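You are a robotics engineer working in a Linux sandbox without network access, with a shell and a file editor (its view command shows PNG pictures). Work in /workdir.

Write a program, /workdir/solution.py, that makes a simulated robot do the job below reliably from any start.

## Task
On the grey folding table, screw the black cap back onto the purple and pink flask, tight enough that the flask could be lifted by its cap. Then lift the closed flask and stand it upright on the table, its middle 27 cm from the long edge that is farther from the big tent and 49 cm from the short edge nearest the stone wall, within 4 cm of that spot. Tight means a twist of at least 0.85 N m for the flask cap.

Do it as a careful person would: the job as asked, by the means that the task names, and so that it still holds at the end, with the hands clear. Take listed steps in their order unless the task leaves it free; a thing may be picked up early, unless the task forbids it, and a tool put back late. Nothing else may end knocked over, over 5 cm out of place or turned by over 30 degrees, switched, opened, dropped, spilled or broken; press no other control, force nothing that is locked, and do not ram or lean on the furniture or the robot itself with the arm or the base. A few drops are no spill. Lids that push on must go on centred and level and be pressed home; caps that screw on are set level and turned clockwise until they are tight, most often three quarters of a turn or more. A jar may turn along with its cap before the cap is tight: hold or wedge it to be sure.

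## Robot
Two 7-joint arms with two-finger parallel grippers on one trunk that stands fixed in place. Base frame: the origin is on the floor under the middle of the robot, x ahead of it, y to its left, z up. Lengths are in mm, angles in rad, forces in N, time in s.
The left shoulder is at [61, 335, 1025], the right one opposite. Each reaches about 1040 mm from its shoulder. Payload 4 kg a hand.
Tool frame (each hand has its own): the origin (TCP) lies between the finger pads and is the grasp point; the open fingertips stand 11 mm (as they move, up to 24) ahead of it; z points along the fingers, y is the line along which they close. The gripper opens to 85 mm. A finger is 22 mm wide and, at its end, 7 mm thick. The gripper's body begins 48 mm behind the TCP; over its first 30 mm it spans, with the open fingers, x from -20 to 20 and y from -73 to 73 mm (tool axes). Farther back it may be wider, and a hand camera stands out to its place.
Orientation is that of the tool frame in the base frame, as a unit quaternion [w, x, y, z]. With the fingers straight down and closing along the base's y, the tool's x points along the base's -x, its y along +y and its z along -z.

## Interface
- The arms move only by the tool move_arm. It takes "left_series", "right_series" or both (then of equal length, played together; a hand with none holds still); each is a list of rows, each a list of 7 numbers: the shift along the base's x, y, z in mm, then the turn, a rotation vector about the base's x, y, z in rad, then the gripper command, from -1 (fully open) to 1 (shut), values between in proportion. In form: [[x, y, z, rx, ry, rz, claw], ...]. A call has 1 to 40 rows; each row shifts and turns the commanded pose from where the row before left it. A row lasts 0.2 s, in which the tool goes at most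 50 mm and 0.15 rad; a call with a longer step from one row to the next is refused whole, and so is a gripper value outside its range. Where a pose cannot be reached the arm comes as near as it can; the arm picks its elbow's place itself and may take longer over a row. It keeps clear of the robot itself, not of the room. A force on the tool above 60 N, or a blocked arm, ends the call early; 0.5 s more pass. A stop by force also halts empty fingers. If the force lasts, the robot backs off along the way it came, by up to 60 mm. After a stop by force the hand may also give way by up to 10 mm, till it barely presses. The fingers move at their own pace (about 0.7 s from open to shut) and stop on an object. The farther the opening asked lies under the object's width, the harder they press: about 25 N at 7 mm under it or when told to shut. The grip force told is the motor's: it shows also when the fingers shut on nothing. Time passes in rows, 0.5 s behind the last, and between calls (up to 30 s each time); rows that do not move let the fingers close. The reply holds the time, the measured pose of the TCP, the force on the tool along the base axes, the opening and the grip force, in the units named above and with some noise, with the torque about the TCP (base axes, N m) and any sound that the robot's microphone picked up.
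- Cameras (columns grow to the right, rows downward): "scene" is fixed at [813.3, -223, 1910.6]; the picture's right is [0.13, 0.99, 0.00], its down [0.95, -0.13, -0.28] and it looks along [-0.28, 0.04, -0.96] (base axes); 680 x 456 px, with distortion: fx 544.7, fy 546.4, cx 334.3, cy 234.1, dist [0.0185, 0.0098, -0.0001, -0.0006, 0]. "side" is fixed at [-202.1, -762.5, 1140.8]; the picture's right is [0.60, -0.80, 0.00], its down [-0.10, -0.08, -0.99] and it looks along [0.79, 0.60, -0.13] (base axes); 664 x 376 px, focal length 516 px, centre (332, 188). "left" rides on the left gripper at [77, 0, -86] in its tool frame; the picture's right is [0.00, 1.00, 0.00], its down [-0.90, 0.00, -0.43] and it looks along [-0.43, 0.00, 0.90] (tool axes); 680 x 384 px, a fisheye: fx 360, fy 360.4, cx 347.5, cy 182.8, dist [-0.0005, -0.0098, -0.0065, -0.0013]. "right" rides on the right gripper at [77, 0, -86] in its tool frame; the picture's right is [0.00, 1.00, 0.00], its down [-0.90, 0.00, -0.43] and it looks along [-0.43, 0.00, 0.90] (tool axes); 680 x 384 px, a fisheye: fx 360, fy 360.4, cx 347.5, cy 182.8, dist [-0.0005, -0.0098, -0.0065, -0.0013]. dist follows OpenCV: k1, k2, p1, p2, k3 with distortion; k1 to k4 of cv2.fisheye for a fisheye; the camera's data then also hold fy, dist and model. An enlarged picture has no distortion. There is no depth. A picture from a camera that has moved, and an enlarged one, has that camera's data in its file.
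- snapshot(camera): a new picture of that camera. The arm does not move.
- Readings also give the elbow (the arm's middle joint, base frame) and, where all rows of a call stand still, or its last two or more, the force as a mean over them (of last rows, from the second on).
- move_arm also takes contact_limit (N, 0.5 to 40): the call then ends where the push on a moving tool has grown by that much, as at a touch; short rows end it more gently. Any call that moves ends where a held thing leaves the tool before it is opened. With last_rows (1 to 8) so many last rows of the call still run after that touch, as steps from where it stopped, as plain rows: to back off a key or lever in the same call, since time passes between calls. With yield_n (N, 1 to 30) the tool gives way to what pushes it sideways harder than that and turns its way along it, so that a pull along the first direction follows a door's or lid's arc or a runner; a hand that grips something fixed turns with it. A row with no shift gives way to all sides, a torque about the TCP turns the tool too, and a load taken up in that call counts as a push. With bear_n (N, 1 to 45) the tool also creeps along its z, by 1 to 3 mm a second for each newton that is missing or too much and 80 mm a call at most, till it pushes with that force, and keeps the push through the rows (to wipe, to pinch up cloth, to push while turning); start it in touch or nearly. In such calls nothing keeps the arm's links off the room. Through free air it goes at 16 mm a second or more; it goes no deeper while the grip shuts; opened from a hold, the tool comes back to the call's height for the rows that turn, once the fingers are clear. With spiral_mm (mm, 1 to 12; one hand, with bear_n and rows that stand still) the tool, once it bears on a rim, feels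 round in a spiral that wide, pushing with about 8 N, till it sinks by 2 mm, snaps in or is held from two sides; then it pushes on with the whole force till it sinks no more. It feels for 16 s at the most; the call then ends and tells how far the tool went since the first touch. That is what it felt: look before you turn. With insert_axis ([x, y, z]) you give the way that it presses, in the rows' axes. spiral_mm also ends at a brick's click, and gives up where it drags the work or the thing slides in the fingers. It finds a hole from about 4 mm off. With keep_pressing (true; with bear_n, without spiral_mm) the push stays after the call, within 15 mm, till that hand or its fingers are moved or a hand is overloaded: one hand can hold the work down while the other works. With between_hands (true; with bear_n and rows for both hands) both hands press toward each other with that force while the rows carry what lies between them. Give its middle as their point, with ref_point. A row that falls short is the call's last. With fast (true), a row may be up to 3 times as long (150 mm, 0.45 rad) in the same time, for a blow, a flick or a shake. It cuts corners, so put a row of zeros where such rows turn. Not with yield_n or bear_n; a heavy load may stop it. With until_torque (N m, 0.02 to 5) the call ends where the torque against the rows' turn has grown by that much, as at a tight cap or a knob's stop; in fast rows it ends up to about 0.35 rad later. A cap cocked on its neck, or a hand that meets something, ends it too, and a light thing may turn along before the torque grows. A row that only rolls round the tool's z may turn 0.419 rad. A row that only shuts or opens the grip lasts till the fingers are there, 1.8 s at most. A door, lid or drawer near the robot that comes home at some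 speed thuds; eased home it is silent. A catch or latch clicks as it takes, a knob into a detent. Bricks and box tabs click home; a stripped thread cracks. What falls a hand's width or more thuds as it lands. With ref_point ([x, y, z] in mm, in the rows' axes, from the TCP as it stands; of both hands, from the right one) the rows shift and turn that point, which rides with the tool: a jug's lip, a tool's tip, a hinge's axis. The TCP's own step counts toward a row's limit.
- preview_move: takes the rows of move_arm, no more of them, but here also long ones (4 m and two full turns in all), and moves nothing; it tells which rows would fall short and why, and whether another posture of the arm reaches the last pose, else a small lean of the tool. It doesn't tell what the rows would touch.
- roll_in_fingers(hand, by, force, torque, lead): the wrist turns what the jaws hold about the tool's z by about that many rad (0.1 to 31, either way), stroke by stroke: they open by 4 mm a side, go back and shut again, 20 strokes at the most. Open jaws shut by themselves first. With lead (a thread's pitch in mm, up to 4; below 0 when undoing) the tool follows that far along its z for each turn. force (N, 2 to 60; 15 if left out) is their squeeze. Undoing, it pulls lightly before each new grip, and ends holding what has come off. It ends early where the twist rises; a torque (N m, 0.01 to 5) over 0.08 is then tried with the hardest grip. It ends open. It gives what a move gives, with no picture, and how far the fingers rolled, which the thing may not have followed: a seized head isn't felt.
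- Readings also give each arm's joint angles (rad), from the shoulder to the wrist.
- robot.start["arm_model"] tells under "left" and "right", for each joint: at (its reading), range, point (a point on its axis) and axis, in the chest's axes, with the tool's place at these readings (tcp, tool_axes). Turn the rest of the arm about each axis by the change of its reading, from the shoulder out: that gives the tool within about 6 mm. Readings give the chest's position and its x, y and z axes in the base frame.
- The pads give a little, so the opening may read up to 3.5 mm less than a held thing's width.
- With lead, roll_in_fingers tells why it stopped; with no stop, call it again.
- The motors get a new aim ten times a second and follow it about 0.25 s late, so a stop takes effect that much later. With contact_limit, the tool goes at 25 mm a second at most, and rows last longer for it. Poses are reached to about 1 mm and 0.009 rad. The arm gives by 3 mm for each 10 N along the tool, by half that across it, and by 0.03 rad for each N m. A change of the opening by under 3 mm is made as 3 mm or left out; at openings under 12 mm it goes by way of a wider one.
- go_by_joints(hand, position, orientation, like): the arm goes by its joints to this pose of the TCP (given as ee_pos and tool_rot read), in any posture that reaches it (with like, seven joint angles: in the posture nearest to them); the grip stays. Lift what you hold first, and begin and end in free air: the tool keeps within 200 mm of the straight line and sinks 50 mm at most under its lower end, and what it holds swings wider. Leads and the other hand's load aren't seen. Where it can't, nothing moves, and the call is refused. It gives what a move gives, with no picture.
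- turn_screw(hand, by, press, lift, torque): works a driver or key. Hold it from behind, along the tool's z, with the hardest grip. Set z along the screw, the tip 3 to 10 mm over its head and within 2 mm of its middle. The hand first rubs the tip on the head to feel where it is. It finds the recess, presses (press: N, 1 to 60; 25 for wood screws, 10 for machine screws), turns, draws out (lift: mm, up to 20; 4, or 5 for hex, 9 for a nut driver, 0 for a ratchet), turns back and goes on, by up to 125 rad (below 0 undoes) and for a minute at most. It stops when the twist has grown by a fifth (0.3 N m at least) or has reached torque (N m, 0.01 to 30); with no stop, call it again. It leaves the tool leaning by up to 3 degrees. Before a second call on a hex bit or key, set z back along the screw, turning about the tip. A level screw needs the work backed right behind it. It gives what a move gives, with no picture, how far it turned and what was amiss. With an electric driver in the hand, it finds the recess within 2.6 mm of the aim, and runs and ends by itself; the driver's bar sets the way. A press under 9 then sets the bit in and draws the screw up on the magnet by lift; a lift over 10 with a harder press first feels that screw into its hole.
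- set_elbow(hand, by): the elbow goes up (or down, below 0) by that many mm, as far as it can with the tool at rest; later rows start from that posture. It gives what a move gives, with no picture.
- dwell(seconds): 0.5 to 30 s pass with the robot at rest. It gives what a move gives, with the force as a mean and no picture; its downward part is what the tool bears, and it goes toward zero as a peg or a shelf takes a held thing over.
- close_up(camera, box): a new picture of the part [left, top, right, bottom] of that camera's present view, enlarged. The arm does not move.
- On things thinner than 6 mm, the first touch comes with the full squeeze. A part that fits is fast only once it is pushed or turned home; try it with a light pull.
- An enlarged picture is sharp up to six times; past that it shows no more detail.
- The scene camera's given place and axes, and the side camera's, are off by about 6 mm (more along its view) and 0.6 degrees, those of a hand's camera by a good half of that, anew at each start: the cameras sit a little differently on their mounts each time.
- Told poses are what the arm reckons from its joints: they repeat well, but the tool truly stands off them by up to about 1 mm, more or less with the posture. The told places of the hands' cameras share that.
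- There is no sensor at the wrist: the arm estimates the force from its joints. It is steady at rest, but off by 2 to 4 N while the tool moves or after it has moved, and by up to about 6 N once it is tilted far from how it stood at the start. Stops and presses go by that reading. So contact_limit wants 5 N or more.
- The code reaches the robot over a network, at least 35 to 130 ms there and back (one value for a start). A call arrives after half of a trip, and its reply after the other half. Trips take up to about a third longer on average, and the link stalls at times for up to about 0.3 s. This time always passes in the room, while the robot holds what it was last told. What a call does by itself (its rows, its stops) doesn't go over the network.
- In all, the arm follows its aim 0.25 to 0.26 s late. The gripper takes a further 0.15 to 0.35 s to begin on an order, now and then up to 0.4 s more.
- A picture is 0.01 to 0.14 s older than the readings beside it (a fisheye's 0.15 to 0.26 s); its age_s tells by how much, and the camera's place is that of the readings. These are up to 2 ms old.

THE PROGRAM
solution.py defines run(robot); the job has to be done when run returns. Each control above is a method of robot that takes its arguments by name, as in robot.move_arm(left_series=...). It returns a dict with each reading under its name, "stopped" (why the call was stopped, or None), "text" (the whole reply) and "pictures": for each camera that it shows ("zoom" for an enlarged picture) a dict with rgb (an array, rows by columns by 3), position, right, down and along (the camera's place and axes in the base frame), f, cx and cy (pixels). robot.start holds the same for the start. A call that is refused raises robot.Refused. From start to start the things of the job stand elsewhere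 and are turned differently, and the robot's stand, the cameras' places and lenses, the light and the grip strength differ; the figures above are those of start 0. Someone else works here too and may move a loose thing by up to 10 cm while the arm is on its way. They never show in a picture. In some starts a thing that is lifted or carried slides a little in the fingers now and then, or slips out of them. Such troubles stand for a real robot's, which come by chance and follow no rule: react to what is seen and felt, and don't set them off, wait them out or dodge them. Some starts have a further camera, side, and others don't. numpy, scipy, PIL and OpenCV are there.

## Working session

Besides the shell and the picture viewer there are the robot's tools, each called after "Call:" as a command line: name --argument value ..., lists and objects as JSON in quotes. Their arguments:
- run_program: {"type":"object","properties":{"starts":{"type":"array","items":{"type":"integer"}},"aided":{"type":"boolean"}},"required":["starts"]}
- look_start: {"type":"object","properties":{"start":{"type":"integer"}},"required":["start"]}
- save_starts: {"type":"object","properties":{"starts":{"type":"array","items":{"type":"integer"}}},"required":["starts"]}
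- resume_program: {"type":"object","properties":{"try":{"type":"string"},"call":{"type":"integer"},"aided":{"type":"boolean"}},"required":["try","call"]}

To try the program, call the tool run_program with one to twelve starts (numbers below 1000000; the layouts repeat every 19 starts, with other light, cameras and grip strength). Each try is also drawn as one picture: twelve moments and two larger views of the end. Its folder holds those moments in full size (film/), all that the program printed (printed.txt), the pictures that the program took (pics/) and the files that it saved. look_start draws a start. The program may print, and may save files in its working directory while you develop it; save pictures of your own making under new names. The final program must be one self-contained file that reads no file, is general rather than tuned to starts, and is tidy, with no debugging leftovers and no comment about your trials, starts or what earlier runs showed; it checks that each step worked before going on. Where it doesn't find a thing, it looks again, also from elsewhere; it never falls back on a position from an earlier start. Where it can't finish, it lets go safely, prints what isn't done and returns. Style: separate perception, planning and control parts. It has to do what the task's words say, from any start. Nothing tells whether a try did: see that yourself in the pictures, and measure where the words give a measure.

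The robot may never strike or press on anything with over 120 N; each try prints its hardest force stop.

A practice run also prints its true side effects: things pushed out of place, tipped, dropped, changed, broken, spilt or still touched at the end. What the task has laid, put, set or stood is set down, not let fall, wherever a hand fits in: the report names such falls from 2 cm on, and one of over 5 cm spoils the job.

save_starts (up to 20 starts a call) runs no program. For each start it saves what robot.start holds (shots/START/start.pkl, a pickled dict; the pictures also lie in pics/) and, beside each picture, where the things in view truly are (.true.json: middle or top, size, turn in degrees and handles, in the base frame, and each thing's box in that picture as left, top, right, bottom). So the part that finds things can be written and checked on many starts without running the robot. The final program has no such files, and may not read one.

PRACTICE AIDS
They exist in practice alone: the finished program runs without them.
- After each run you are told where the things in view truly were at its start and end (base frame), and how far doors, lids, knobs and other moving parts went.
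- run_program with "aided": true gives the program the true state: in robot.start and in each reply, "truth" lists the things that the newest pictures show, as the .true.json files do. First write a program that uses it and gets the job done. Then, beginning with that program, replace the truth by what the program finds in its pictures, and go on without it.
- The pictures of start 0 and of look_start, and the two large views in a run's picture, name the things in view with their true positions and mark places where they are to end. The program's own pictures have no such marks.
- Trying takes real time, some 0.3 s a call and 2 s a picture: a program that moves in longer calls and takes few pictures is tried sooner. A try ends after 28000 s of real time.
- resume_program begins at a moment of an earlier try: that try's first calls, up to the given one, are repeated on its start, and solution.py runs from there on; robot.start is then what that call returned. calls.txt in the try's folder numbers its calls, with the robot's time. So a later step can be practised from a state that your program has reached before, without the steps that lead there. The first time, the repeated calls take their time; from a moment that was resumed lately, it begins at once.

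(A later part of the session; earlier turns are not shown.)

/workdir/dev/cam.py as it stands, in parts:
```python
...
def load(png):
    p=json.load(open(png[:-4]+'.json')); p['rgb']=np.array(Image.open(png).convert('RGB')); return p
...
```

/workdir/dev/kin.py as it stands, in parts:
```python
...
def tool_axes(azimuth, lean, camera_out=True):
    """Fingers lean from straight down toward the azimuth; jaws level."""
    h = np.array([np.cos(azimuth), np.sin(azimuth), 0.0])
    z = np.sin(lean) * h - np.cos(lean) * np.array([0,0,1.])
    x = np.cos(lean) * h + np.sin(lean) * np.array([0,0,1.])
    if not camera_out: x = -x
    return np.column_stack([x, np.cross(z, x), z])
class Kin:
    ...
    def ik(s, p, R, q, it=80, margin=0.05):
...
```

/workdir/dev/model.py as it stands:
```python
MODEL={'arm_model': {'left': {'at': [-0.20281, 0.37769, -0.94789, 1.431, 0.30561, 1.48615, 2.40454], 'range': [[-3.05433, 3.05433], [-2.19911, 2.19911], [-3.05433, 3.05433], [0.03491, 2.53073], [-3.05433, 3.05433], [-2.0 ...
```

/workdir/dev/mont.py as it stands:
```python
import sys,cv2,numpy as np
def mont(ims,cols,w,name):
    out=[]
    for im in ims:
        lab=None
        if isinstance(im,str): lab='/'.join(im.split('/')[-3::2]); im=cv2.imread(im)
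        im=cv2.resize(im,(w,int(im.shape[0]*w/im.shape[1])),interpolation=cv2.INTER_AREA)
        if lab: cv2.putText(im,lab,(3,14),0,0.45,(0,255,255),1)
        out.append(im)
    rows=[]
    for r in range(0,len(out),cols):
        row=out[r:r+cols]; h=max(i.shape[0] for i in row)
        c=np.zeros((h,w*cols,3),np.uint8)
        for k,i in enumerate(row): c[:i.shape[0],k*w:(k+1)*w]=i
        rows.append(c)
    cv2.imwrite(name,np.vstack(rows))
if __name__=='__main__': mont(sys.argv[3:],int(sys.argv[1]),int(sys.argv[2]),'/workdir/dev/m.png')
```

View /workdir/dev/m.png

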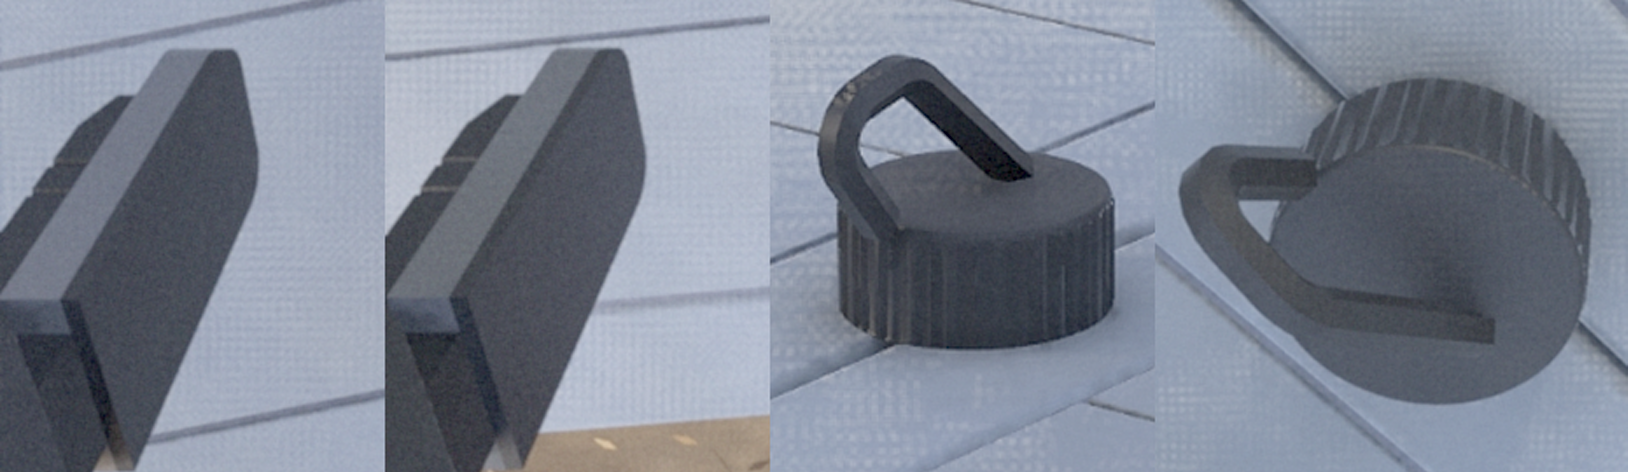

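```bash
cd /workdir/dev; cat > ctl2.py <<'E'
import json
UP=np.array([0,0,1.])
LOG=open('log.txt','w')
def log(*a): print(*a,file=LOG,flush=True)
def quat_matrix(q): return Rot.from_quat([q[1],q[2],q[3],q[0]]).as_matrix()
def matrix_quat(R):
    x,y,z,w=Rot.from_matrix(R).as_quat(); return [w,x,y,z]
def claw_for(opening): return float(np.clip(1-2*opening/85,-1,1))
def wrap(a): return (a+np.pi)%(2*np.pi)-np.pi
def pose(p,az,lean,back=0): return np.r_[np.array(p)-tool_axes(az,lean)[:,2]*back,az,lean]
def lifted(p,h): return p+[0,0,h,0,0]
def trs(r): return [(t['centre'],t['yaw'],t['tilt']) for t in r.get('truth',[]) if 'flask' in t['name']]
class Rig:
    def __init__(s,robot):
        s.robot=robot; s.state=dict(robot.start); s.n=0; s.pics=[]
    def call(s,name,**kw):
        r=getattr(s.robot,name)(**kw); s.n+=1
        s.state.update({k:v for k,v in r.items()})
        return r
class Arm:
    def __init__(s,rig,name):
        s.rig=rig; s.name=name; s.kin=Kin(MODEL,name); s.claw=1.0 if s.get('grasp_force')>5 else claw_for(s.opening); s.az=0
    def get(s,k): return s.rig.state[s.name+'_'+k]
    pos=property(lambda s:np.array(s.get('ee_pos')))
    rot=property(lambda s:quat_matrix(s.get('tool_rot')))
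    q=property(lambda s:np.array(s.get('joint angles')))
    opening=property(lambda s:s.get('opening'))
    @property
    def pose(s):
        R=s.rot; s.az+=wrap(np.arctan2(R[0,1],-R[1,1])-s.az)
        return np.r_[s.pos,s.az,np.arctan2(R[2,0],-R[2,2])]
    def log(s,tag,r):
        extra=[l[:110] for l in r['text'].split('\n') if not l.startswith(('clock','left_','right_','chest')) and 'joints allow' not in l]
        log(f"#{s.rig.n} t={s.rig.state['clock']} {tag} {s.name[0]}",s.pose,'F',s.get('force'),'Mz',s.get('moment')[2],'op',s.opening,'q7',round(s.q[6],2),trs(r),*extra)
    def rows(s,rows,tag='rows',**kw):
        r=s.rig.call('move_arm',**{s.name+'_series':[[float(v) for v in row] for row in rows]},**kw); s.log(tag,r); return r
    def move(s,*way,speed=200,spin=0.65,tag='move',**kw):
        pts=np.array([s.pose,*way]); d=np.diff(pts,axis=0)
        cost=np.maximum(np.linalg.norm(d[:,:3],axis=1)/speed,np.linalg.norm(d[:,3:],axis=1)/spin)/0.2+1e-6
        S=np.r_[0,np.cumsum(cost)]; n=int(S[-1])+1
        k=np.ones(1) if n<2 else np.r_[0.33,0.67,np.ones(n-1),0.67,0.33]
        u=np.cumsum(k)/k.sum()*S[-1]
        path=np.column_stack([np.interp(u,S,c) for c in pts.T])
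        p,R=s.pos,s.rot; rows=[]
        for w in path:
            R1=tool_axes(*w[3:]); rows.append([*(w[:3]-p),*Rot.from_matrix(R1@R.T).as_rotvec(),s.claw]); p,R=w[:3],R1
        for i in range(0,len(rows),40):
            s.az=(path[i][3]+path[i:i+40][-1][3])/2
            r=s.rows(rows[i:i+40],tag,**kw)
            if r['stopped']: break
        return r
    def grip(s,opening):
        s.claw=claw_for(opening); return s.rows([[0]*6+[s.claw]]*2,'grip')
    def jump(s,w,seed):
        R=tool_axes(*w[3:]); q=s.kin.ik(w[:3],R,seed); s.az=w[3]
        r=s.rig.call('go_by_joints',hand=s.name,position=[float(v) for v in w[:3]],orientation=[float(v) for v in matrix_quat(R)],like=[float(v) for v in q]); s.log('jump',r); log(q,s.q)
    def snap(s,tag,zoom=None):
        s.rig.call('dwell',seconds=0.5)
        if zoom: r=s.rig.call('close_up',camera=s.name,box=zoom); p=r['pictures']['zoom']
        else: r=s.rig.call('snapshot',camera=s.name); p=r['pictures'][s.name]
        s.log('pic '+tag,r)
        import cv2
        name=f'v{s.rig.n:03d}_{tag}'
        cv2.imwrite(name+'.png',p['rgb'][:,:,::-1])
        meta={k:(v.tolist() if hasattr(v,'tolist') else v) for k,v in p.items() if k!='rgb'}
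        meta.update(tcp=s.pos.tolist(),rot=s.rot.tolist(),opening=s.opening,hand=s.name,truth=r.get('truth',[]))
        json.dump(meta,open(name+'.json','w'))
        return r
def tr(r,name):
    return [t for t in r['truth'] if t['name']==name][0]
np.set_printoptions(precision=2,suppress=True,linewidth=160)
E
cat > exp6.py <<'E'
def capof(r):
    t=tr(r,'flask cap'); a=np.radians(t['yaw']); c=np.array(t['centre'])-9.5*np.array([np.cos(a),np.sin(a),0]); c[2]=720
    return c,(a)%(2*np.pi)-np.pi
def flaskof(r):
    F=np.array(tr(r,'drinking flask')['centre']); F[2]=720; return F
Z=[170,40,520,383]
def grasp(c,az,lean): return pose(c+UP*(10*np.cos(lean)+11*np.sin(lean)+2.5),az,lean,11)
def back(w,d): return pose(w[:3],w[3],w[4],d)
def run(robot):
    try: run1(robot)
    except Exception as e: print('EXC',repr(e))
def run1(robot):
    g=Rig(robot); L=Arm(g,'left'); Rr=Arm(g,'right')
    LR=pose([600,120,1100],0,0.85); RR=pose([560,-380,1120],0.5,1.0)
    Rr.jump(RR,[-0.2,0.3,-0.2,2,0.9,-0.3,0.0]); Rr.snap('rready'); Rr.snap('rcal',Z)
    L.jump(LR,[0.3,0.3,0,1.5,0,0.5,-0.3]); r=L.snap('lready'); L.snap('lcal',Z)
    for attempt in range(3):
        c,az=capof(r)
        if np.hypot(c[0]-690,c[1]-300)<60: break
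        az=(az+0.3+np.pi/2)%np.pi-np.pi/2-0.3; az+=np.clip(-0.4-az,-0.3,0.3)
        lean=0.5 if np.hypot(c[0]-61,c[1]-335)<820 else 0.8
        L.move(back(grasp(c,az,lean),250),back(grasp(c,az,lean),130)); c,_=capof(L.snap('capfar',Z))
        L.move(back(grasp(c,az,lean),70)); c,_=capof(L.snap('capnear',Z))
        L.move(back(grasp(c,az,lean),20)); L.move(grasp(c,az,lean),speed=40,contact_limit=10)
        L.grip(0)
        G=grasp(np.array([690,300,720.]),0,0.5)
        r=L.move(lifted(L.pose,20),lifted(G,20),speed=150)
        if not r['stopped']: L.move(lifted(G,-5),speed=25,contact_limit=6)
        else: print('cap lost in fetch',trs(r))
        L.grip(85); L.move(lifted(L.pose,150),pose([640,250,1060],0,0.6)); r=L.snap('lsurvey')
    az=0.9; ln=np.pi/2-0.1; F=flaskof(r)
    H=lambda b:pose(F+UP*112,az,ln,b)
    Rr.move(lifted(H(170),270)); F=flaskof(Rr.snap('flaskhigh'))
    Rr.move(H(170)); F=flaskof(Rr.snap('flaskfar')); Rr.snap('flaskfarz',[130,0,560,383])
    Rr.move(H(75)); F=flaskof(Rr.snap('flasknear',[130,0,560,383]))
    Rr.move(H(0),speed=80); Rr.grip(0); Rr.snap('flaskheld',[130,0,560,383])
    W=pose([650,100,832],az,ln)
    Rr.move(lifted(Rr.pose,25),speed=60)
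    r=Rr.move(lifted(W,25),speed=120); Rr.snap('flaskcarried',[130,0,560,383])
    if g.state['right_force'][2]<-1: Rr.move(lifted(Rr.pose,-35),speed=20,contact_limit=6)
    Rr.grip(85); w=Rr.pose; w[2]=832; Rr.move(w); Rr.grip(0)
    W=np.r_[Rr.pos[:2],720]
    L.move(pose(W+UP*285,0,0.15)); r=L.snap('mouth',Z); W=flaskof(r); c,az=capof(r)
    az=(az+np.pi/2)%np.pi-np.pi/2
    L.move(lifted(grasp(c,az,0),260),lifted(grasp(c,az,0),60)); c,_=capof(L.snap('capvert',Z))
    L.move(lifted(grasp(c,az,0),15)); L.move(grasp(c,az,0),speed=40,contact_limit=10)
    L.grip(0); L.snap('capheld',Z)
    top=pose(W+UP*(217+23.5),az,0); top[3]=1.9
    w=lifted(L.pose,250); w[3]=(az+1.9)/2
    r=L.move(w,lifted(top,30),lifted(top,8),speed=220)
    L.snap('capover',Z)
    if L.opening<45: print('cap lost high',trs(g.state)); L.move(lifted(L.pose,60)); L.snap('lost'); return
    L.move(lifted(top,-18),speed=20,contact_limit=7)
    if L.pos[2]>952: L.rows([[0]*6+[1]]*3,'spiral',bear_n=8,spiral_mm=5); print('spiral')
    L.snap('capon',Z)
    if L.pos[2]>952: print('not seated'); return
    r=L.rows([[0,0,0,0,0,-0.2,1]]*int((2.95-L.q[6])/0.2),'turn',bear_n=8,until_torque=0.4)
    print('turned',L.pose,r['stopped'] is not None)
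    L.grip(85); L.move(lifted(L.pose,70)); L.snap('closed',Z)
E
cat kin.py model.py ctl2.py exp6.py > ../solution.py
```

```text
(no output)
```

Call:
run_program --starts '[1,2,3,5,6,7,9,11,13,14,17,18]' --aided true

```text
start 1: the program ran to its end; ended at 122 s after 71 calls; force stops 0; side effects: flask is still touched; picture: runs/011_start1/film.png
truly, at the start (base frame, mm): drinking flask middle [600.0, -26.0, 828.0], turned -139.0 degrees; grey folding table top [927.0, 1.0, 720.0], turned 180.0 degrees
truly, at the end (base frame, mm): drinking flask middle [650.0, 101.0, 829.0], turned -139.0 degrees; grey folding table top [927.0, 1.0, 720.0], turned 180.0 degrees; flask cap middle [658.0, 107.0, 947.0], turned 40.0 degrees; grey folding table middle [927.0, 1.0, 359.0], turned 180.0 degrees
spiral
turned [649.1   99.6  944.5    3.84   0.  ] True

start 2: the program ran to its end; ended at 119 s after 70 calls; force stops 0; side effects: flask is still touched; picture: runs/011_start2/film.png
truly, at the start (base frame, mm): drinking flask middle [732.0, -251.0, 828.0], turned -48.0 degrees; grey folding table top [877.0, 1.0, 720.0], turned 180.0 degrees
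truly, at the end (base frame, mm): drinking flask middle [652.0, 98.0, 829.0], turned -51.0 degrees; grey folding table top [877.0, 1.0, 720.0], turned 180.0 degrees; flask cap middle [660.0, 104.0, 947.0], turned 33.0 degrees; grey folding table middle [877.0, 1.0, 359.0], turned 180.0 degrees
turned [651.8   98.8  943.7    3.74   0.  ] True

start 3: the program ran to its end; ended at 121 s after 70 calls; force stops 0; side effects: flask is still touched; picture: runs/011_start3/film.png
truly, at the start (base frame, mm): drinking flask middle [603.0, -163.0, 828.0], turned -167.0 degrees; grey folding table top [877.0, -49.0, 720.0], turned 180.0 degrees
truly, at the end (base frame, mm): drinking flask middle [649.0, 100.0, 828.0], turned -168.0 degrees; grey folding table top [877.0, -49.0, 720.0], turned 180.0 degrees; flask cap middle [656.0, 107.0, 948.0], turned 44.0 degrees; grey folding table middle [877.0, -49.0, 359.0], turned 180.0 degrees
turned [648.2   99.2  944.     3.92   0.  ] True

start 5: the program ran to its end; ended at 117 s after 70 calls; force stops 0; side effects: flask is still touched; picture: runs/011_start5/film.png
truly, at the start (base frame, mm): drinking flask middle [734.0, -88.0, 828.0], turned 114.0 degrees; grey folding table top [877.0, 51.0, 720.0], turned 180.0 degrees
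truly, at the end (base frame, mm): drinking flask middle [650.0, 99.0, 829.0], turned 114.0 degrees; grey folding table top [877.0, 51.0, 720.0], turned 180.0 degrees; flask cap middle [658.0, 105.0, 947.0], turned 33.0 degrees; grey folding table middle [877.0, 51.0, 359.0], turned 180.0 degrees
turned [651.3  101.5  944.4    3.74   0.  ] True

start 6: the program ran to its end; ended at 119 s after 65 calls; force stops 2, the hardest at 83 N; side effects: flask is still touched; flask/cap is still touched; picture: runs/011_start6/film.png
truly, at the start (base frame, mm): drinking flask middle [545.0, -42.0, 828.0], turned -26.0 degrees; grey folding table top [877.0, 51.0, 720.0], turned 180.0 degrees
truly, at the end (base frame, mm): drinking flask middle [556.0, -31.0, 832.0], turned -31.0 degrees; grey folding table top [877.0, 51.0, 720.0], turned 180.0 degrees; flask cap middle [592.0, 40.0, 994.0], turned -68.0 degrees; grey folding table middle [877.0, 51.0, 359.0], turned 180.0 degrees
spiral
not seated

start 7: the program ran to its end; ended at 123 s after 69 calls; force stops 0; side effects: flask is still touched; picture: runs/011_start7/film.png
truly, at the start (base frame, mm): drinking flask middle [572.0, 29.0, 828.0], turned -20.0 degrees; grey folding table top [877.0, 51.0, 720.0], turned 180.0 degrees
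truly, at the end (base frame, mm): drinking flask middle [645.0, 93.0, 829.0], turned -26.0 degrees; grey folding table top [877.0, 51.0, 720.0], turned 180.0 degrees; flask cap middle [652.0, 99.0, 947.0], turned 38.0 degrees; grey folding table middle [877.0, 51.0, 359.0], turned 180.0 degrees
cap lost in fetch [([572.0, 29.0, 828.0], -20.0, 0), ([696.0, 264.0, 747.0], 178.0, 0)]
spiral
turned [645.2   93.2  943.5    3.82   0.  ] True

start 9: the program ran to its end; ended at 144 s after 85 calls; force stops 0; side effects: flask is still touched; picture: runs/011_start9/film.png
truly, at the start (base frame, mm): drinking flask middle [636.0, -73.0, 828.0], turned 124.0 degrees; grey folding table top [877.0, 51.0, 720.0], turned 180.0 degrees
truly, at the end (base frame, mm): drinking flask middle [650.0, 100.0, 829.0], turned 129.0 degrees; grey folding table top [877.0, 51.0, 720.0], turned 180.0 degrees; flask cap middle [657.0, 106.0, 947.0], turned 39.0 degrees; grey folding table middle [877.0, 51.0, 359.0], turned 180.0 degrees
cap lost in fetch [([636.0, -73.0, 828.0], 124.0, 0), ([699.0, 181.0, 747.0], 172.0, 0)]
spiral
turned [649.7  100.4  942.4    3.84  -0.01] True

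start 11: the program ran to its end; ended at 125 s after 71 calls; force stops 0; side effects: flask is still touched; picture: runs/011_start11/film.png
truly, at the start (base frame, mm): drinking flask middle [845.0, -59.0, 828.0], turned -116.0 degrees; grey folding table top [877.0, 1.0, 720.0], turned 180.0 degrees
truly, at the end (base frame, mm): drinking flask middle [651.0, 100.0, 829.0], turned -112.0 degrees; grey folding table top [877.0, 1.0, 720.0], turned 180.0 degrees; flask cap middle [658.0, 106.0, 947.0], turned 39.0 degrees; grey folding table middle [877.0, 1.0, 359.0], turned 180.0 degrees
spiral
turned [648.9   99.9  944.1    3.82   0.01] True

start 13: the program ran to its end; ended at 114 s after 70 calls; force stops 0; side effects: flask is still touched; picture: runs/011_start13/film.png
truly, at the start (base frame, mm): drinking flask middle [597.0, -151.0, 828.0], turned 170.0 degrees; grey folding table top [877.0, 51.0, 720.0], turned 180.0 degrees
truly, at the end (base frame, mm): drinking flask middle [648.0, 100.0, 829.0], turned 178.0 degrees; grey folding table top [877.0, 51.0, 720.0], turned 180.0 degrees; flask cap middle [656.0, 105.0, 947.0], turned 35.0 degrees; grey folding table middle [877.0, 51.0, 359.0], turned 180.0 degrees
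turned [647.3  100.3  943.3    3.75  -0.  ] True

start 14: the program ran to its end; ended at 120 s after 70 calls; force stops 0; side effects: flask is still touched; picture: runs/011_start14/film.png
truly, at the start (base frame, mm): drinking flask middle [881.0, -87.0, 828.0], turned 112.0 degrees; grey folding table top [927.0, -49.0, 720.0], turned 180.0 degrees
truly, at the end (base frame, mm): drinking flask middle [651.0, 100.0, 829.0], turned 110.0 degrees; grey folding table top [927.0, -49.0, 720.0], turned 180.0 degrees; flask cap middle [659.0, 105.0, 947.0], turned 35.0 degrees; grey folding table middle [927.0, -49.0, 359.0], turned 180.0 degrees
turned [650.2   99.7  944.1    3.78  -0.  ] True

start 17: the program ran to its end; ended at 100 s after 64 calls; force stops 0; side effects: flask/cap tipped; flask is still touched; picture: runs/011_start17/film.png
truly, at the start (base frame, mm): drinking flask middle [613.0, -75.0, 828.0], turned -114.0 degrees; grey folding table top [927.0, 1.0, 720.0], turned 180.0 degrees
truly, at the end (base frame, mm): drinking flask middle [651.0, 101.0, 828.0], turned -115.0 degrees; grey folding table top [927.0, 1.0, 720.0], turned 180.0 degrees; flask cap middle [660.0, 240.0, 735.0], turned 135.0 degrees; grey folding table middle [927.0, 1.0, 359.0], turned 180.0 degrees
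cap lost in fetch [([613.0, -75.0, 828.0], -114.0, 0), ([692.0, 293.0, 747.0], -180.0, 0)]
cap lost high [([651.0, 101.0, 828.0], -115.0, 0), ([658.0, 238.0, 736.0], 142.0, 144)]

start 18: the program ran to its end; ended at 121 s after 70 calls; force stops 0; side effects: flask is still touched; picture: runs/011_start18/film.png
truly, at the start (base frame, mm): drinking flask middle [636.0, -115.0, 828.0], turned -2.0 degrees; grey folding table top [877.0, 1.0, 720.0], turned 180.0 degrees
truly, at the end (base frame, mm): drinking flask middle [646.0, 93.0, 829.0], turned 0.0 degrees; grey folding table top [877.0, 1.0, 720.0], turned 180.0 degrees; flask cap middle [653.0, 99.0, 948.0], turned 38.0 degrees; grey folding table middle [877.0, 1.0, 359.0], turned 180.0 degrees
spiral
turned [644.5  91.8 944.3   3.8  -0. ] True
```

```bash
cd /workdir/runs; ls 011_start6 | head -8; f=$(find 011_start6 -name log.txt); d=$(dirname $f | sed 's/011_start6//'); short(){ sed -E 's/\.0([],])/\1/g; s/ +/ /g; s/Mz [-0-9.]+ //; s/q7 [-0-9.]+ //; s/t=[0-9.]+ //' | cut -c1-${1:-230}; }; grep -E "^#(2[5-9]|3[0-9]|4[0-2]) " $f | grep -v pic | short; echo; for s in 7 9 17; do echo == $s; grep -B1 "left the tool" 011_start$s/$d/log.txt | short 200; done; echo; for s in 1 2 3 5 7 9 11 13 14 17 18; do echo $s $(grep -E "capheld|capover" 011_start$s/$d/log.txt | sed -E 's/.* l (\[[^]]*\]).*\), (\(.*\))\].*/\1 \2/' | short); done
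```

```text
calls.txt
film
film.png
log.txt
pics
printed.txt
solution.py
v003_rready.json
#26 move r [ 438.9 -174.3 1119. 0.9 1.47] F [2.9, -2, 1.3] op 85.2 [([545, -42, 828], -26, 0), ([681, 297, 747], -162, 0)]
#29 move r [ 441.4 -174.9 1097.5 0.9 1.46] F [2.8, 0.8, 2] op 85.2 [([545, -42, 828], -26, 0), ([681, 297, 747], -162, 0)] right hand out of reach, approached as far as the arm can: row 2 (row 2: joint 4 at its end (1 is at the sh
#34 move r [ 445.2 -172.2 1087.5 0.91 1.46] F [2.8, -1.1, 0.8] op 85.2 [([545, -42, 828], -26, 0), ([681, 297, 747], -162, 0)] right hand out of reach, approached as far as the arm can: row 2 (row 2: joint 4 at its end (1 is at th
#37 move r [ 454.1 -163.6 1068.4 0.91 1.47] F [2.6, -0.4, 0.9] op 85.2 [([545, -42, 828], -26, 0), ([681, 297, 747], -162, 0)] right hand out of reach, approached as far as the arm can: row 3 (row 3: joint 4 at its end (1 is at th
#38 grip r [ 454.2 -163.7 1068.5 0.91 1.46] F [2.5, -0.4, 0.8] op 0.0 [([545, -42, 828], -26, 0), ([681, 297, 747], -162, 0)]
#41 move r [ 454.1 -163.7 1093.6 0.91 1.46] F [0.7, 0.8, -2.5] op 0.0 [([545, -42, 828], -26, 0), ([681, 297, 747], -162, 0)]
#42 move r [603.3 56.8 953.3 0.93 1.38] F [0.8, -0.4, 4.8] op 0.0 [([556, -13, 833], -32, 16), ([681, 297, 747], -162, 0)] stops so far: 1, the hardest at 83 N stopped in row 17 (right hand): the force on the tool passed its limit

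== 7
#19 grip l [725.2 51.3 746.6 -0.3 0.5] F [1.3, -3.4, -0.6] op 49.9 [([572, 29, 828], -20, 0), ([721, 50, 747], -180, 0)]
#20 move l [690.4 264.3 768.6 -0.04 0.51] F [0.7, -0.5, 2.5] op 8.0 [([572, 29, 828], -20, 0), ([696, 264, 747], 178, 0)] stopped in row 11 (left hand): the held thing left the tool; the commanded pos
== 9
#19 grip l [725.6 51.3 747.9 -0.3 0.5] F [1.1, 1.7, 1.4] op 49.6 [([636, -73, 828], 124, 0), ([720, 50, 747], -180, 0)]
#20 move l [704.1 180.4 768.3 -0.14 0.5 ] F [-0.7, 0.7, 0.3] op 8.1 [([636, -73, 828], 124, 0), ([699, 181, 747], 172, 0)] stopped in row 8 (left hand): the held thing left the tool; the commanded pos
== 17
#19 grip l [775.6 1.1 745.6 -0.3 0.5] F [0.9, 1.1, 0.3] op 49.6 [([613, -75, 828], -114, 0), ([771, 0, 747], -180, 0)]
#20 move l [688.3 293.4 768.5 -0. 0.51] F [-0.9, 1.7, 0.7] op 8.0 [([613, -75, 828], -114, 0), ([692, 293, 747], -180, 0)] stopped in row 15 (left hand): the held thing left the tool; the commanded po
--
#58 pic capheld l [699.8 307.3 744.3 -0. -0. ] F [0, 0, 0.4] op 49.6 [([651, 101, 828], -115, 0), ([690, 308, 747], 180, 0)] 1.57 times; it has an f, cx and cy of its own
#59 move l [700.2 307.5 966. 0.84 0. ] F [0.7, -0.4, -1.1] op 24.3 [([651, 101, 828], -115, 0), ([650, 234, 736], 155, 136)] heard: thud stopped in row 9 (left hand): the held thing left the tool; the

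1 [689.1 302.1 744.2 0.31 -0. ] ([680, 300, 747], -161, 0) [650.6 101.3 968.8 1.9 0. ] ([655, 94, 972], -70, 0)
2 [690.2 299.8 743.6 0.3 0. ] ([681, 297, 747], -163, 0) [651.5 99.1 968. 1.9 -0. ] ([655, 91, 972], -71, 0)
3 [690.2 300.2 743.7 0.31 -0. ] ([681, 297, 747], -162, 0) [649.6 100.1 968.5 1.9 -0. ] ([653, 90, 972], -71, 1)
5 [689.7 298.9 744.2 0.29 0. ] ([681, 295, 747], -163, 0) [650.7 101. 968.6 1.9 -0. ] ([653, 91, 972], -71, 0)
7 [704. 278.9 743.1 -0.05 0. ] ([695, 279, 747], 177, 0) [643.6 92.4 969.2 1.89 0. ] ([646, 85, 973], -72, 0)
9 [690.8 298.6 743.4 0.27 0. ] ([681, 296, 747], -164, 0) [649. 101.1 969.1 1.9 -0. ] ([653, 91, 974], -71, 2)
11 [689.9 300. 744. 0.29 0. ] ([680, 297, 747], -163, 0) [649.6 99.7 968.5 1.9 -0. ] ([654, 89, 972], -70, 0)
13 [690.3 300.8 744. 0.31 0.01] ([681, 297, 748], -162, 0) [648.2 101.1 968.6 1.9 -0. ] ([651, 92, 973], -71, 1)
14 [689.4 300.9 743.8 0.3 -0. ] ([680, 298, 747], -163, 0) [650.1 100.2 967.8 1.9 -0. ] ([653, 91, 972], -72, 0)
17 [699.8 307.3 744.3 -0. -0. ] ([690, 308, 747], 180, 0) [700.2 307.5 966. 0.84 0. ] ([658, 238, 736], 142, 144)
18 [689.4 300.9 744.1 0.38 -0. ] ([680, 297, 747], -158, 0) [643.8 91.3 968.8 1.9 0.01] ([648, 81, 972], -71, 1)
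```

```bash
cd /workdir; r=runs/011_start; python3 dev/mont.py 4 400 ${r}17/v*lost.png ${r}17/v*capover.png ${r}2/v*rcal.png ${r}2/v*lcal.png ${r}13/v*capnear.png ${r}18/v*flasknear.png ${r}9/v*mouth.png ${r}18/v*capvert.png ${r}2/v*lready.png ${r}13/v*flaskfar.png ${r}2/v*rready.png ${r}9/v*flaskhigh.png
```

```text
(no output)
```

View /workdir/dev/m.png

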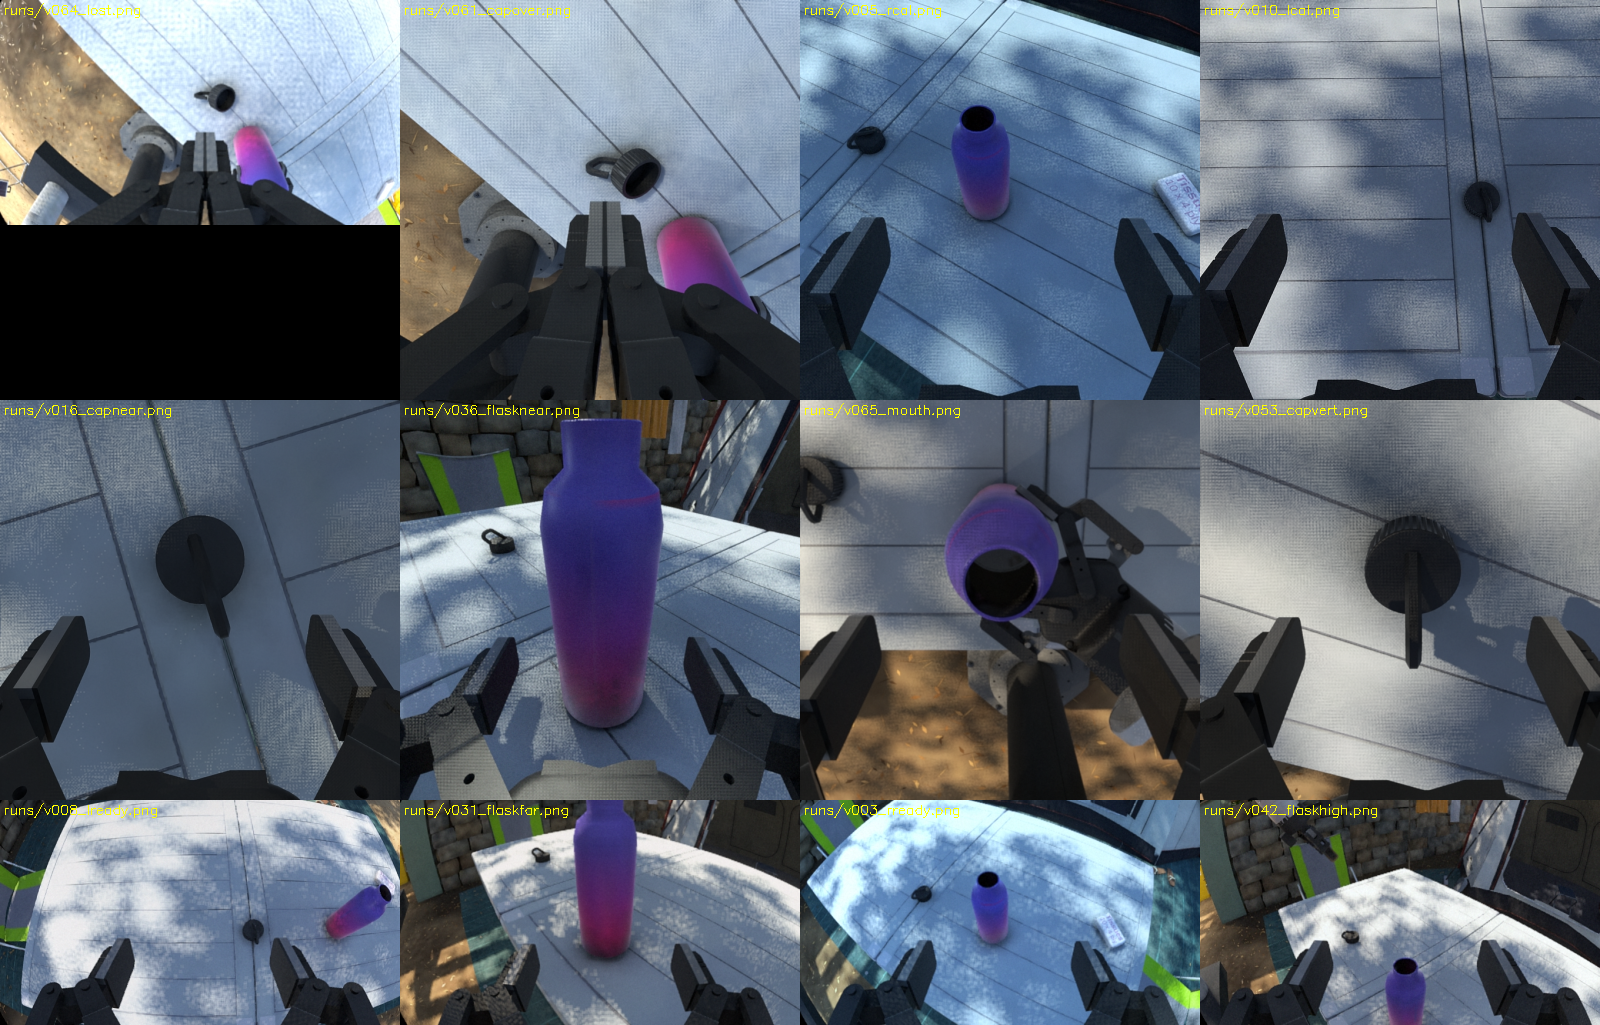

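```bash
cd /workdir/dev; mkdir -p src; cat > src/00_head.py <<'E'
"""Screw the black cap onto the flask, then stand the flask on its spot on the table.

The right hand holds and carries the flask from the side; the left hand fetches the
cap and turns it from above. Lengths are in mm and angles in rad, in the base frame.
"""
from dataclasses import dataclass

import cv2
import numpy as np
from scipy.ndimage import map_coordinates
from scipy.optimize import least_squares
from scipy.spatial.transform import Rotation

UP = np.array([0.0, 0.0, 1.0])

E
cat > src/10_geom.py <<'E'
# ======================================================================================
# Geometry
# ======================================================================================

def wrap(angle):
    return (angle + np.pi) % (2 * np.pi) - np.pi


def heading(azimuth):
    return np.array([np.cos(azimuth), np.sin(azimuth), 0.0])


def bearing(vector):
    return np.arctan2(vector[1], vector[0])


def gap(a, b):
    """Level distance between two points."""
    return float(np.hypot(a[0] - b[0], a[1] - b[1]))


def turn(axis, angle):
    """Matrix of a turn about a unit axis."""
    x, y, z = axis
    cross = np.array([[0, -z, y], [z, 0, -x], [-y, x, 0]])
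    return np.eye(3) + np.sin(angle) * cross + (1 - np.cos(angle)) * cross @ cross


def ring(radius, height, count=36):
    angles = np.linspace(0, 2 * np.pi, count, endpoint=False)
    return np.column_stack([radius * np.cos(angles), radius * np.sin(angles),
                            np.full(count, float(height))])


def tool_axes(azimuth, lean):
    """Jaws level, fingers leaning from straight down toward the azimuth, camera on top."""
    z = np.sin(lean) * heading(azimuth) - np.cos(lean) * UP
    x = np.cos(lean) * heading(azimuth) + np.sin(lean) * UP
    return np.column_stack([x, np.cross(z, x), z])


def pose_at(point, azimuth, lean):
    """A hand pose is the array [x, y, z, azimuth, lean]."""
    return np.r_[point, azimuth, lean]


def raised(pose, height):
    return pose + [0, 0, height, 0, 0]


def backed(pose, distance):
    """The pose drawn back along the fingers."""
    return pose_at(pose[:3] - distance * tool_axes(*pose[3:])[:, 2], *pose[3:])


E
cat > src/20_view.py <<'E'
# ======================================================================================
# Perception
# ======================================================================================

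class View:
    """One picture with its camera model."""

    def __init__(self, picture):
        self.rgb = picture["rgb"]
        self.position = np.array(picture["position"], float)
        self.axes = np.array([picture[k] for k in ("right", "down", "along")], float)
        self.focal = np.array([picture["f"], picture.get("fy", picture["f"])], float)
        self.centre = np.array([picture["cx"], picture["cy"]], float)
        self.fisheye = picture.get("model") == "fisheye"
        self.dist = np.array(picture.get("dist", np.zeros(5)), float)
        self.value = cv2.GaussianBlur(self.rgb.max(axis=2).astype(np.float32), (0, 0), 0.8)

    def project(self, points):
        x, y, z = np.moveaxis((points - self.position) @ self.axes.T, -1, 0)
        across = np.hypot(x, y) + 1e-9
        if self.fisheye:
            radius, terms = np.minimum(np.arctan2(across, z), 1.4), self.dist
        else:
            radius, terms = across / np.maximum(z, 0.3 * across), self.dist[[0, 1, 4]]
        radius = radius * np.polyval([*terms[::-1], 1.0], radius ** 2)
        return np.stack([x, y], -1) * (radius / across)[..., None] * self.focal + self.centre

    def on_level(self, pixel, height):
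        """Where the ray through a pixel meets a level plane; None if it doesn't."""
        point = ((np.asarray(pixel, float) - self.centre) / self.focal).reshape(1, 1, 2)
        undistort = cv2.fisheye.undistortPoints if self.fisheye else cv2.undistortPoints
        ray = np.r_[undistort(point, np.eye(3), self.dist).ravel(), 1.0] @ self.axes
        reach = (height - self.position[2]) / (ray[2] or 1e-9)
        return self.position + reach * ray if reach > 0 else None

    def scale_at(self, point):
        """Pixels to the millimetre at a point."""
        return self.focal[0] / np.linalg.norm(point - self.position)

    def shows(self, pixels, margin=3):
        size = np.array(self.value.shape[::-1])
        return np.all((pixels >= margin) & (pixels < size - margin), axis=-1)

    def sample(self, pixels, image=None):
        image = self.value if image is None else image
        return map_coordinates(image, [pixels[..., 1], pixels[..., 0]], order=1, mode="nearest")

    def hulls(self, parts):
        """Outlines in the picture of a thing that is made of convex parts."""
        return [cv2.convexHull(self.project(part).astype(np.float32))[:, 0] for part in parts]

    def silhouette(self, parts):
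        mask = np.zeros(self.value.shape, np.uint8)
        for hull in self.hulls(parts):
            cv2.fillConvexPoly(mask, np.round(hull).astype(np.int32), 1)
        return mask > 0

    def outline_error(self, parts, pixels):
        """Signed distances of pixels from a thing's outline, positive outside."""
        error = np.full(len(pixels), np.inf)
        for hull in self.hulls(parts):
            sides = np.roll(hull, -1, axis=0) - hull
            normals = sides[:, ::-1] * [1, -1] / (np.linalg.norm(sides, axis=1)[:, None] + 1e-9)
            error = np.minimum(error, (pixels @ normals.T - np.sum(hull * normals, 1)).max(1))
        return error


def blobs(mask, least_area):
    """The connected parts of a mask, largest first, as (mask, area, middle pixel)."""
    count, labels, stats, middles = cv2.connectedComponentsWithStats(mask.astype(np.uint8))
    areas = stats[:, cv2.CC_STAT_AREA]
    order = sorted(range(1, count), key=lambda k: -areas[k])
    return [(labels == k, areas[k], middles[k]) for k in order if areas[k] >= least_area]


def border_pixels(view, mask, most=240):
    """Points on the outer border of a mask, leaving out the picture's frame."""
    fine = cv2.resize(mask.astype(np.uint8) * 255, None, fx=2, fy=2) > 127
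    contours, _ = cv2.findContours(fine.astype(np.uint8), cv2.RETR_EXTERNAL,
                                   cv2.CHAIN_APPROX_NONE)
    pixels = np.vstack(contours)[:, 0] / 2.0 - 0.25
    pixels = pixels[view.shows(pixels)]
    return pixels[::len(pixels) // most + 1]


E
cat > src/21_fingers.py <<'E'
def pad_outline(side, opening):
    """Points along the outline of an open finger pad, as the hand's camera sees it."""
    inner = opening / 2
    corners = np.array([(11, inner + PAD_T, -8), (11, inner + PAD_T, PAD_Z-3.0), (9.5, inner + PAD_T, PAD_Z-0.8),
                        (9.5, inner, PAD_Z-0.8), (7, inner, PAD_Z), (-7, inner, PAD_Z), (-9.8, inner, PAD_Z-1.2),
                        (-11, inner, PAD_Z-4), (-11, inner, -22)]) * [1, side, 1]
    length = np.r_[0, np.cumsum(np.linalg.norm(np.diff(corners, axis=0), axis=1))]
    steps = np.arange(0, length[-1], 1.0)
    return np.column_stack([np.interp(steps, length, column) for column in corners.T])


def edge_shift(view, outline, side, reach):
    """Shift that lays an outline on the edge of a dark thing, and the edge's contrast."""
    along = np.gradient(outline, axis=0)
    outward = -side * along[:, ::-1] * [-1, 1] / np.linalg.norm(along, axis=1)[:, None]
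    offsets = np.linspace(-reach, reach, 41)
    shifts = np.stack(np.meshgrid(offsets, offsets), -1).reshape(-1, 1, 2)
    step = max(1.5, reach / 12)
    outside, inside = (view.sample(outline + shifts + k * step * outward) for k in (1, -1))
    contrast = np.clip(np.log((outside + 4) / (inside + 4)), -0.2, 0.8)
    score = contrast.mean(axis=1) - 0.002 * np.abs(view.sample(outline + shifts) * 2
                                                   - outside - inside).mean(axis=1)
    best = np.argmax(score)
    return shifts[best, 0], contrast[best].mean()


def measure_mount(view, tcp, axes, opening):
    """How far a hand's camera sits from its told place, seen from the two open pads.

    Gives its shift in tool axes and its roll, or None if the pads don't stand out.
    """
    told = view.position, view.axes
    pads = [tcp + pad_outline(side, opening) @ axes.T for side in (-1, 1)]

    def outlines(mount):
        view.position, view.axes = corrected(*told, axes, mount)
        return [view.project(pad) for pad in pads]

    mount = np.zeros(4)
    for reach in (45, 12, 4):
        seen = outlines(mount)
        found = [edge_shift(view, line, side, reach) for line, side in zip(seen, (-1, 1))]
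        aim = np.ravel([line.mean(0) + shift for line, (shift, _) in zip(seen, found)])
        mount = least_squares(lambda m: np.mean(outlines(m), axis=1).ravel() - aim, mount,
                              x_scale=[1, 1, 1, 0.01]).x
    view.position, view.axes = told
    DEBUG['contrast']=[c for _,c in found]
    sound = min(contrast for _, contrast in found) > 0.35 and abs(mount[3]) < 0.03
    return mount if sound else None


def corrected(position, camera_axes, axes, mount):
    """A hand camera's place and axes with the measured error of its mount."""
    return position + axes @ mount[:3], camera_axes @ turn(axes @ CAMERA_AIM, mount[3]).T


E
cat > lib.py <<'E'
import glob,json,sys,numpy as np,cv2,pickle,os
DEBUG={}
CAMERA_AIM=np.array([-0.43,0,0.903]); PAD_T=6.5; PAD_Z=11.
for f in sorted(glob.glob('/workdir/dev/src/[012]*.py')): exec(compile(open(f).read(),f,'exec'))
np.set_printoptions(precision=2,suppress=True,linewidth=170)
def loadv(png):
    p=json.load(open(png[:-4]+'.json')); p['rgb']=cv2.imread(png)[:,:,::-1].copy(); return p
def pics(run,tag): return sorted(glob.glob(f'/workdir/runs/{run}/v*_{tag}.png'))
def tru(p,name):
    l=[t for t in p['truth'] if t['name']==name]; return l[0] if l else None
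RUNS=[f'011_start{s}' for s in (1,2,3,5,6,7,9,11,13,14,17,18)]
E
cat > t1.py <<'E'
from lib import *
import time
from mont import mont
ims=[]
for run in RUNS:
    for tags in (['lcal','capnear','capvert'],['rcal','flasknear']):
        out=[]
        for tag in tags:
            for f in pics(run,tag)[:1]:
                p=loadv(f); v=View(p); t=time.time()
                m=measure_mount(v,np.array(p['tcp']),np.array(p['rot']),p['opening'])
                out.append(('None' if m is None else str(m*[1,1,1,57]))+'%.2f'%min(DEBUG['contrast']))
                if m is not None and tag=='lcal' and len(ims)<4:
                    v.position,v.axes=corrected(v.position,v.axes,np.array(p['rot']),m)
                    im=cv2.resize(p['rgb'][:,:,::-1],None,fx=2,fy=2)
                    for s in (-1,1):
                        for u in v.project(p['tcp']+pad_outline(s,p['opening'])@np.array(p['rot']).T): cv2.circle(im,tuple(np.round(u*2+.5).astype(int)),1,(0,255,255),-1)
                    ims.append(im[650:1200,0:400])
        print(run[9:],*out)
print(time.time()-t)
mont(ims,4,330,'m.png')
E
python3 t1.py
```

```text
1 None0.01 None0.02 None-0.00
1 None0.10 None0.17
2 None0.10 None0.11 None0.09
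2 None0.09 None0.16
3 None0.06 None0.07 None0.07
3 None0.09 None0.11
5 None0.05 None0.11 None0.04
5 None0.11 None0.13
6 None0.09 None0.14 None0.02
6 None0.07 None0.10
7 None0.01 None0.10 None0.10
7 None0.21 None0.19
9 None0.03 None0.03 None0.03
9 None0.07 None0.12
11 None0.09 None0.12 None0.10
11 None0.10 None0.16
13 None0.09 None0.10 None0.07
13 None0.26 None0.21
14 None0.22 None0.20 None0.21
14 None0.09 None0.19
17 None0.04 None0.06 None0.04
17 None0.10 None0.18
18 None0.10 None0.13 None0.11
18 None0.08 None0.26
0.0755312442779541Traceback (most recent call last):
  File "/workdir/dev/t1.py", line 21, in <module>
    mont(ims,4,330,'m.png')
    ~~~~^^^^^^^^^^^^^^^^^^^
  File "/workdir/dev/mont.py", line 16, in mont
    cv2.imwrite(name,np.vstack(rows))
                     ~~~~~~~~~^^^^^^
    return _nx.concatenate(arrs, 0, dtype=dtype, casting=casting)
           ~~~~~~~~~~~~~~~^^^^^^^^^^^^^^^^^^^^^^^^^^^^^^^^^^^^^^^
ValueError: need at least one array to concatenate
```

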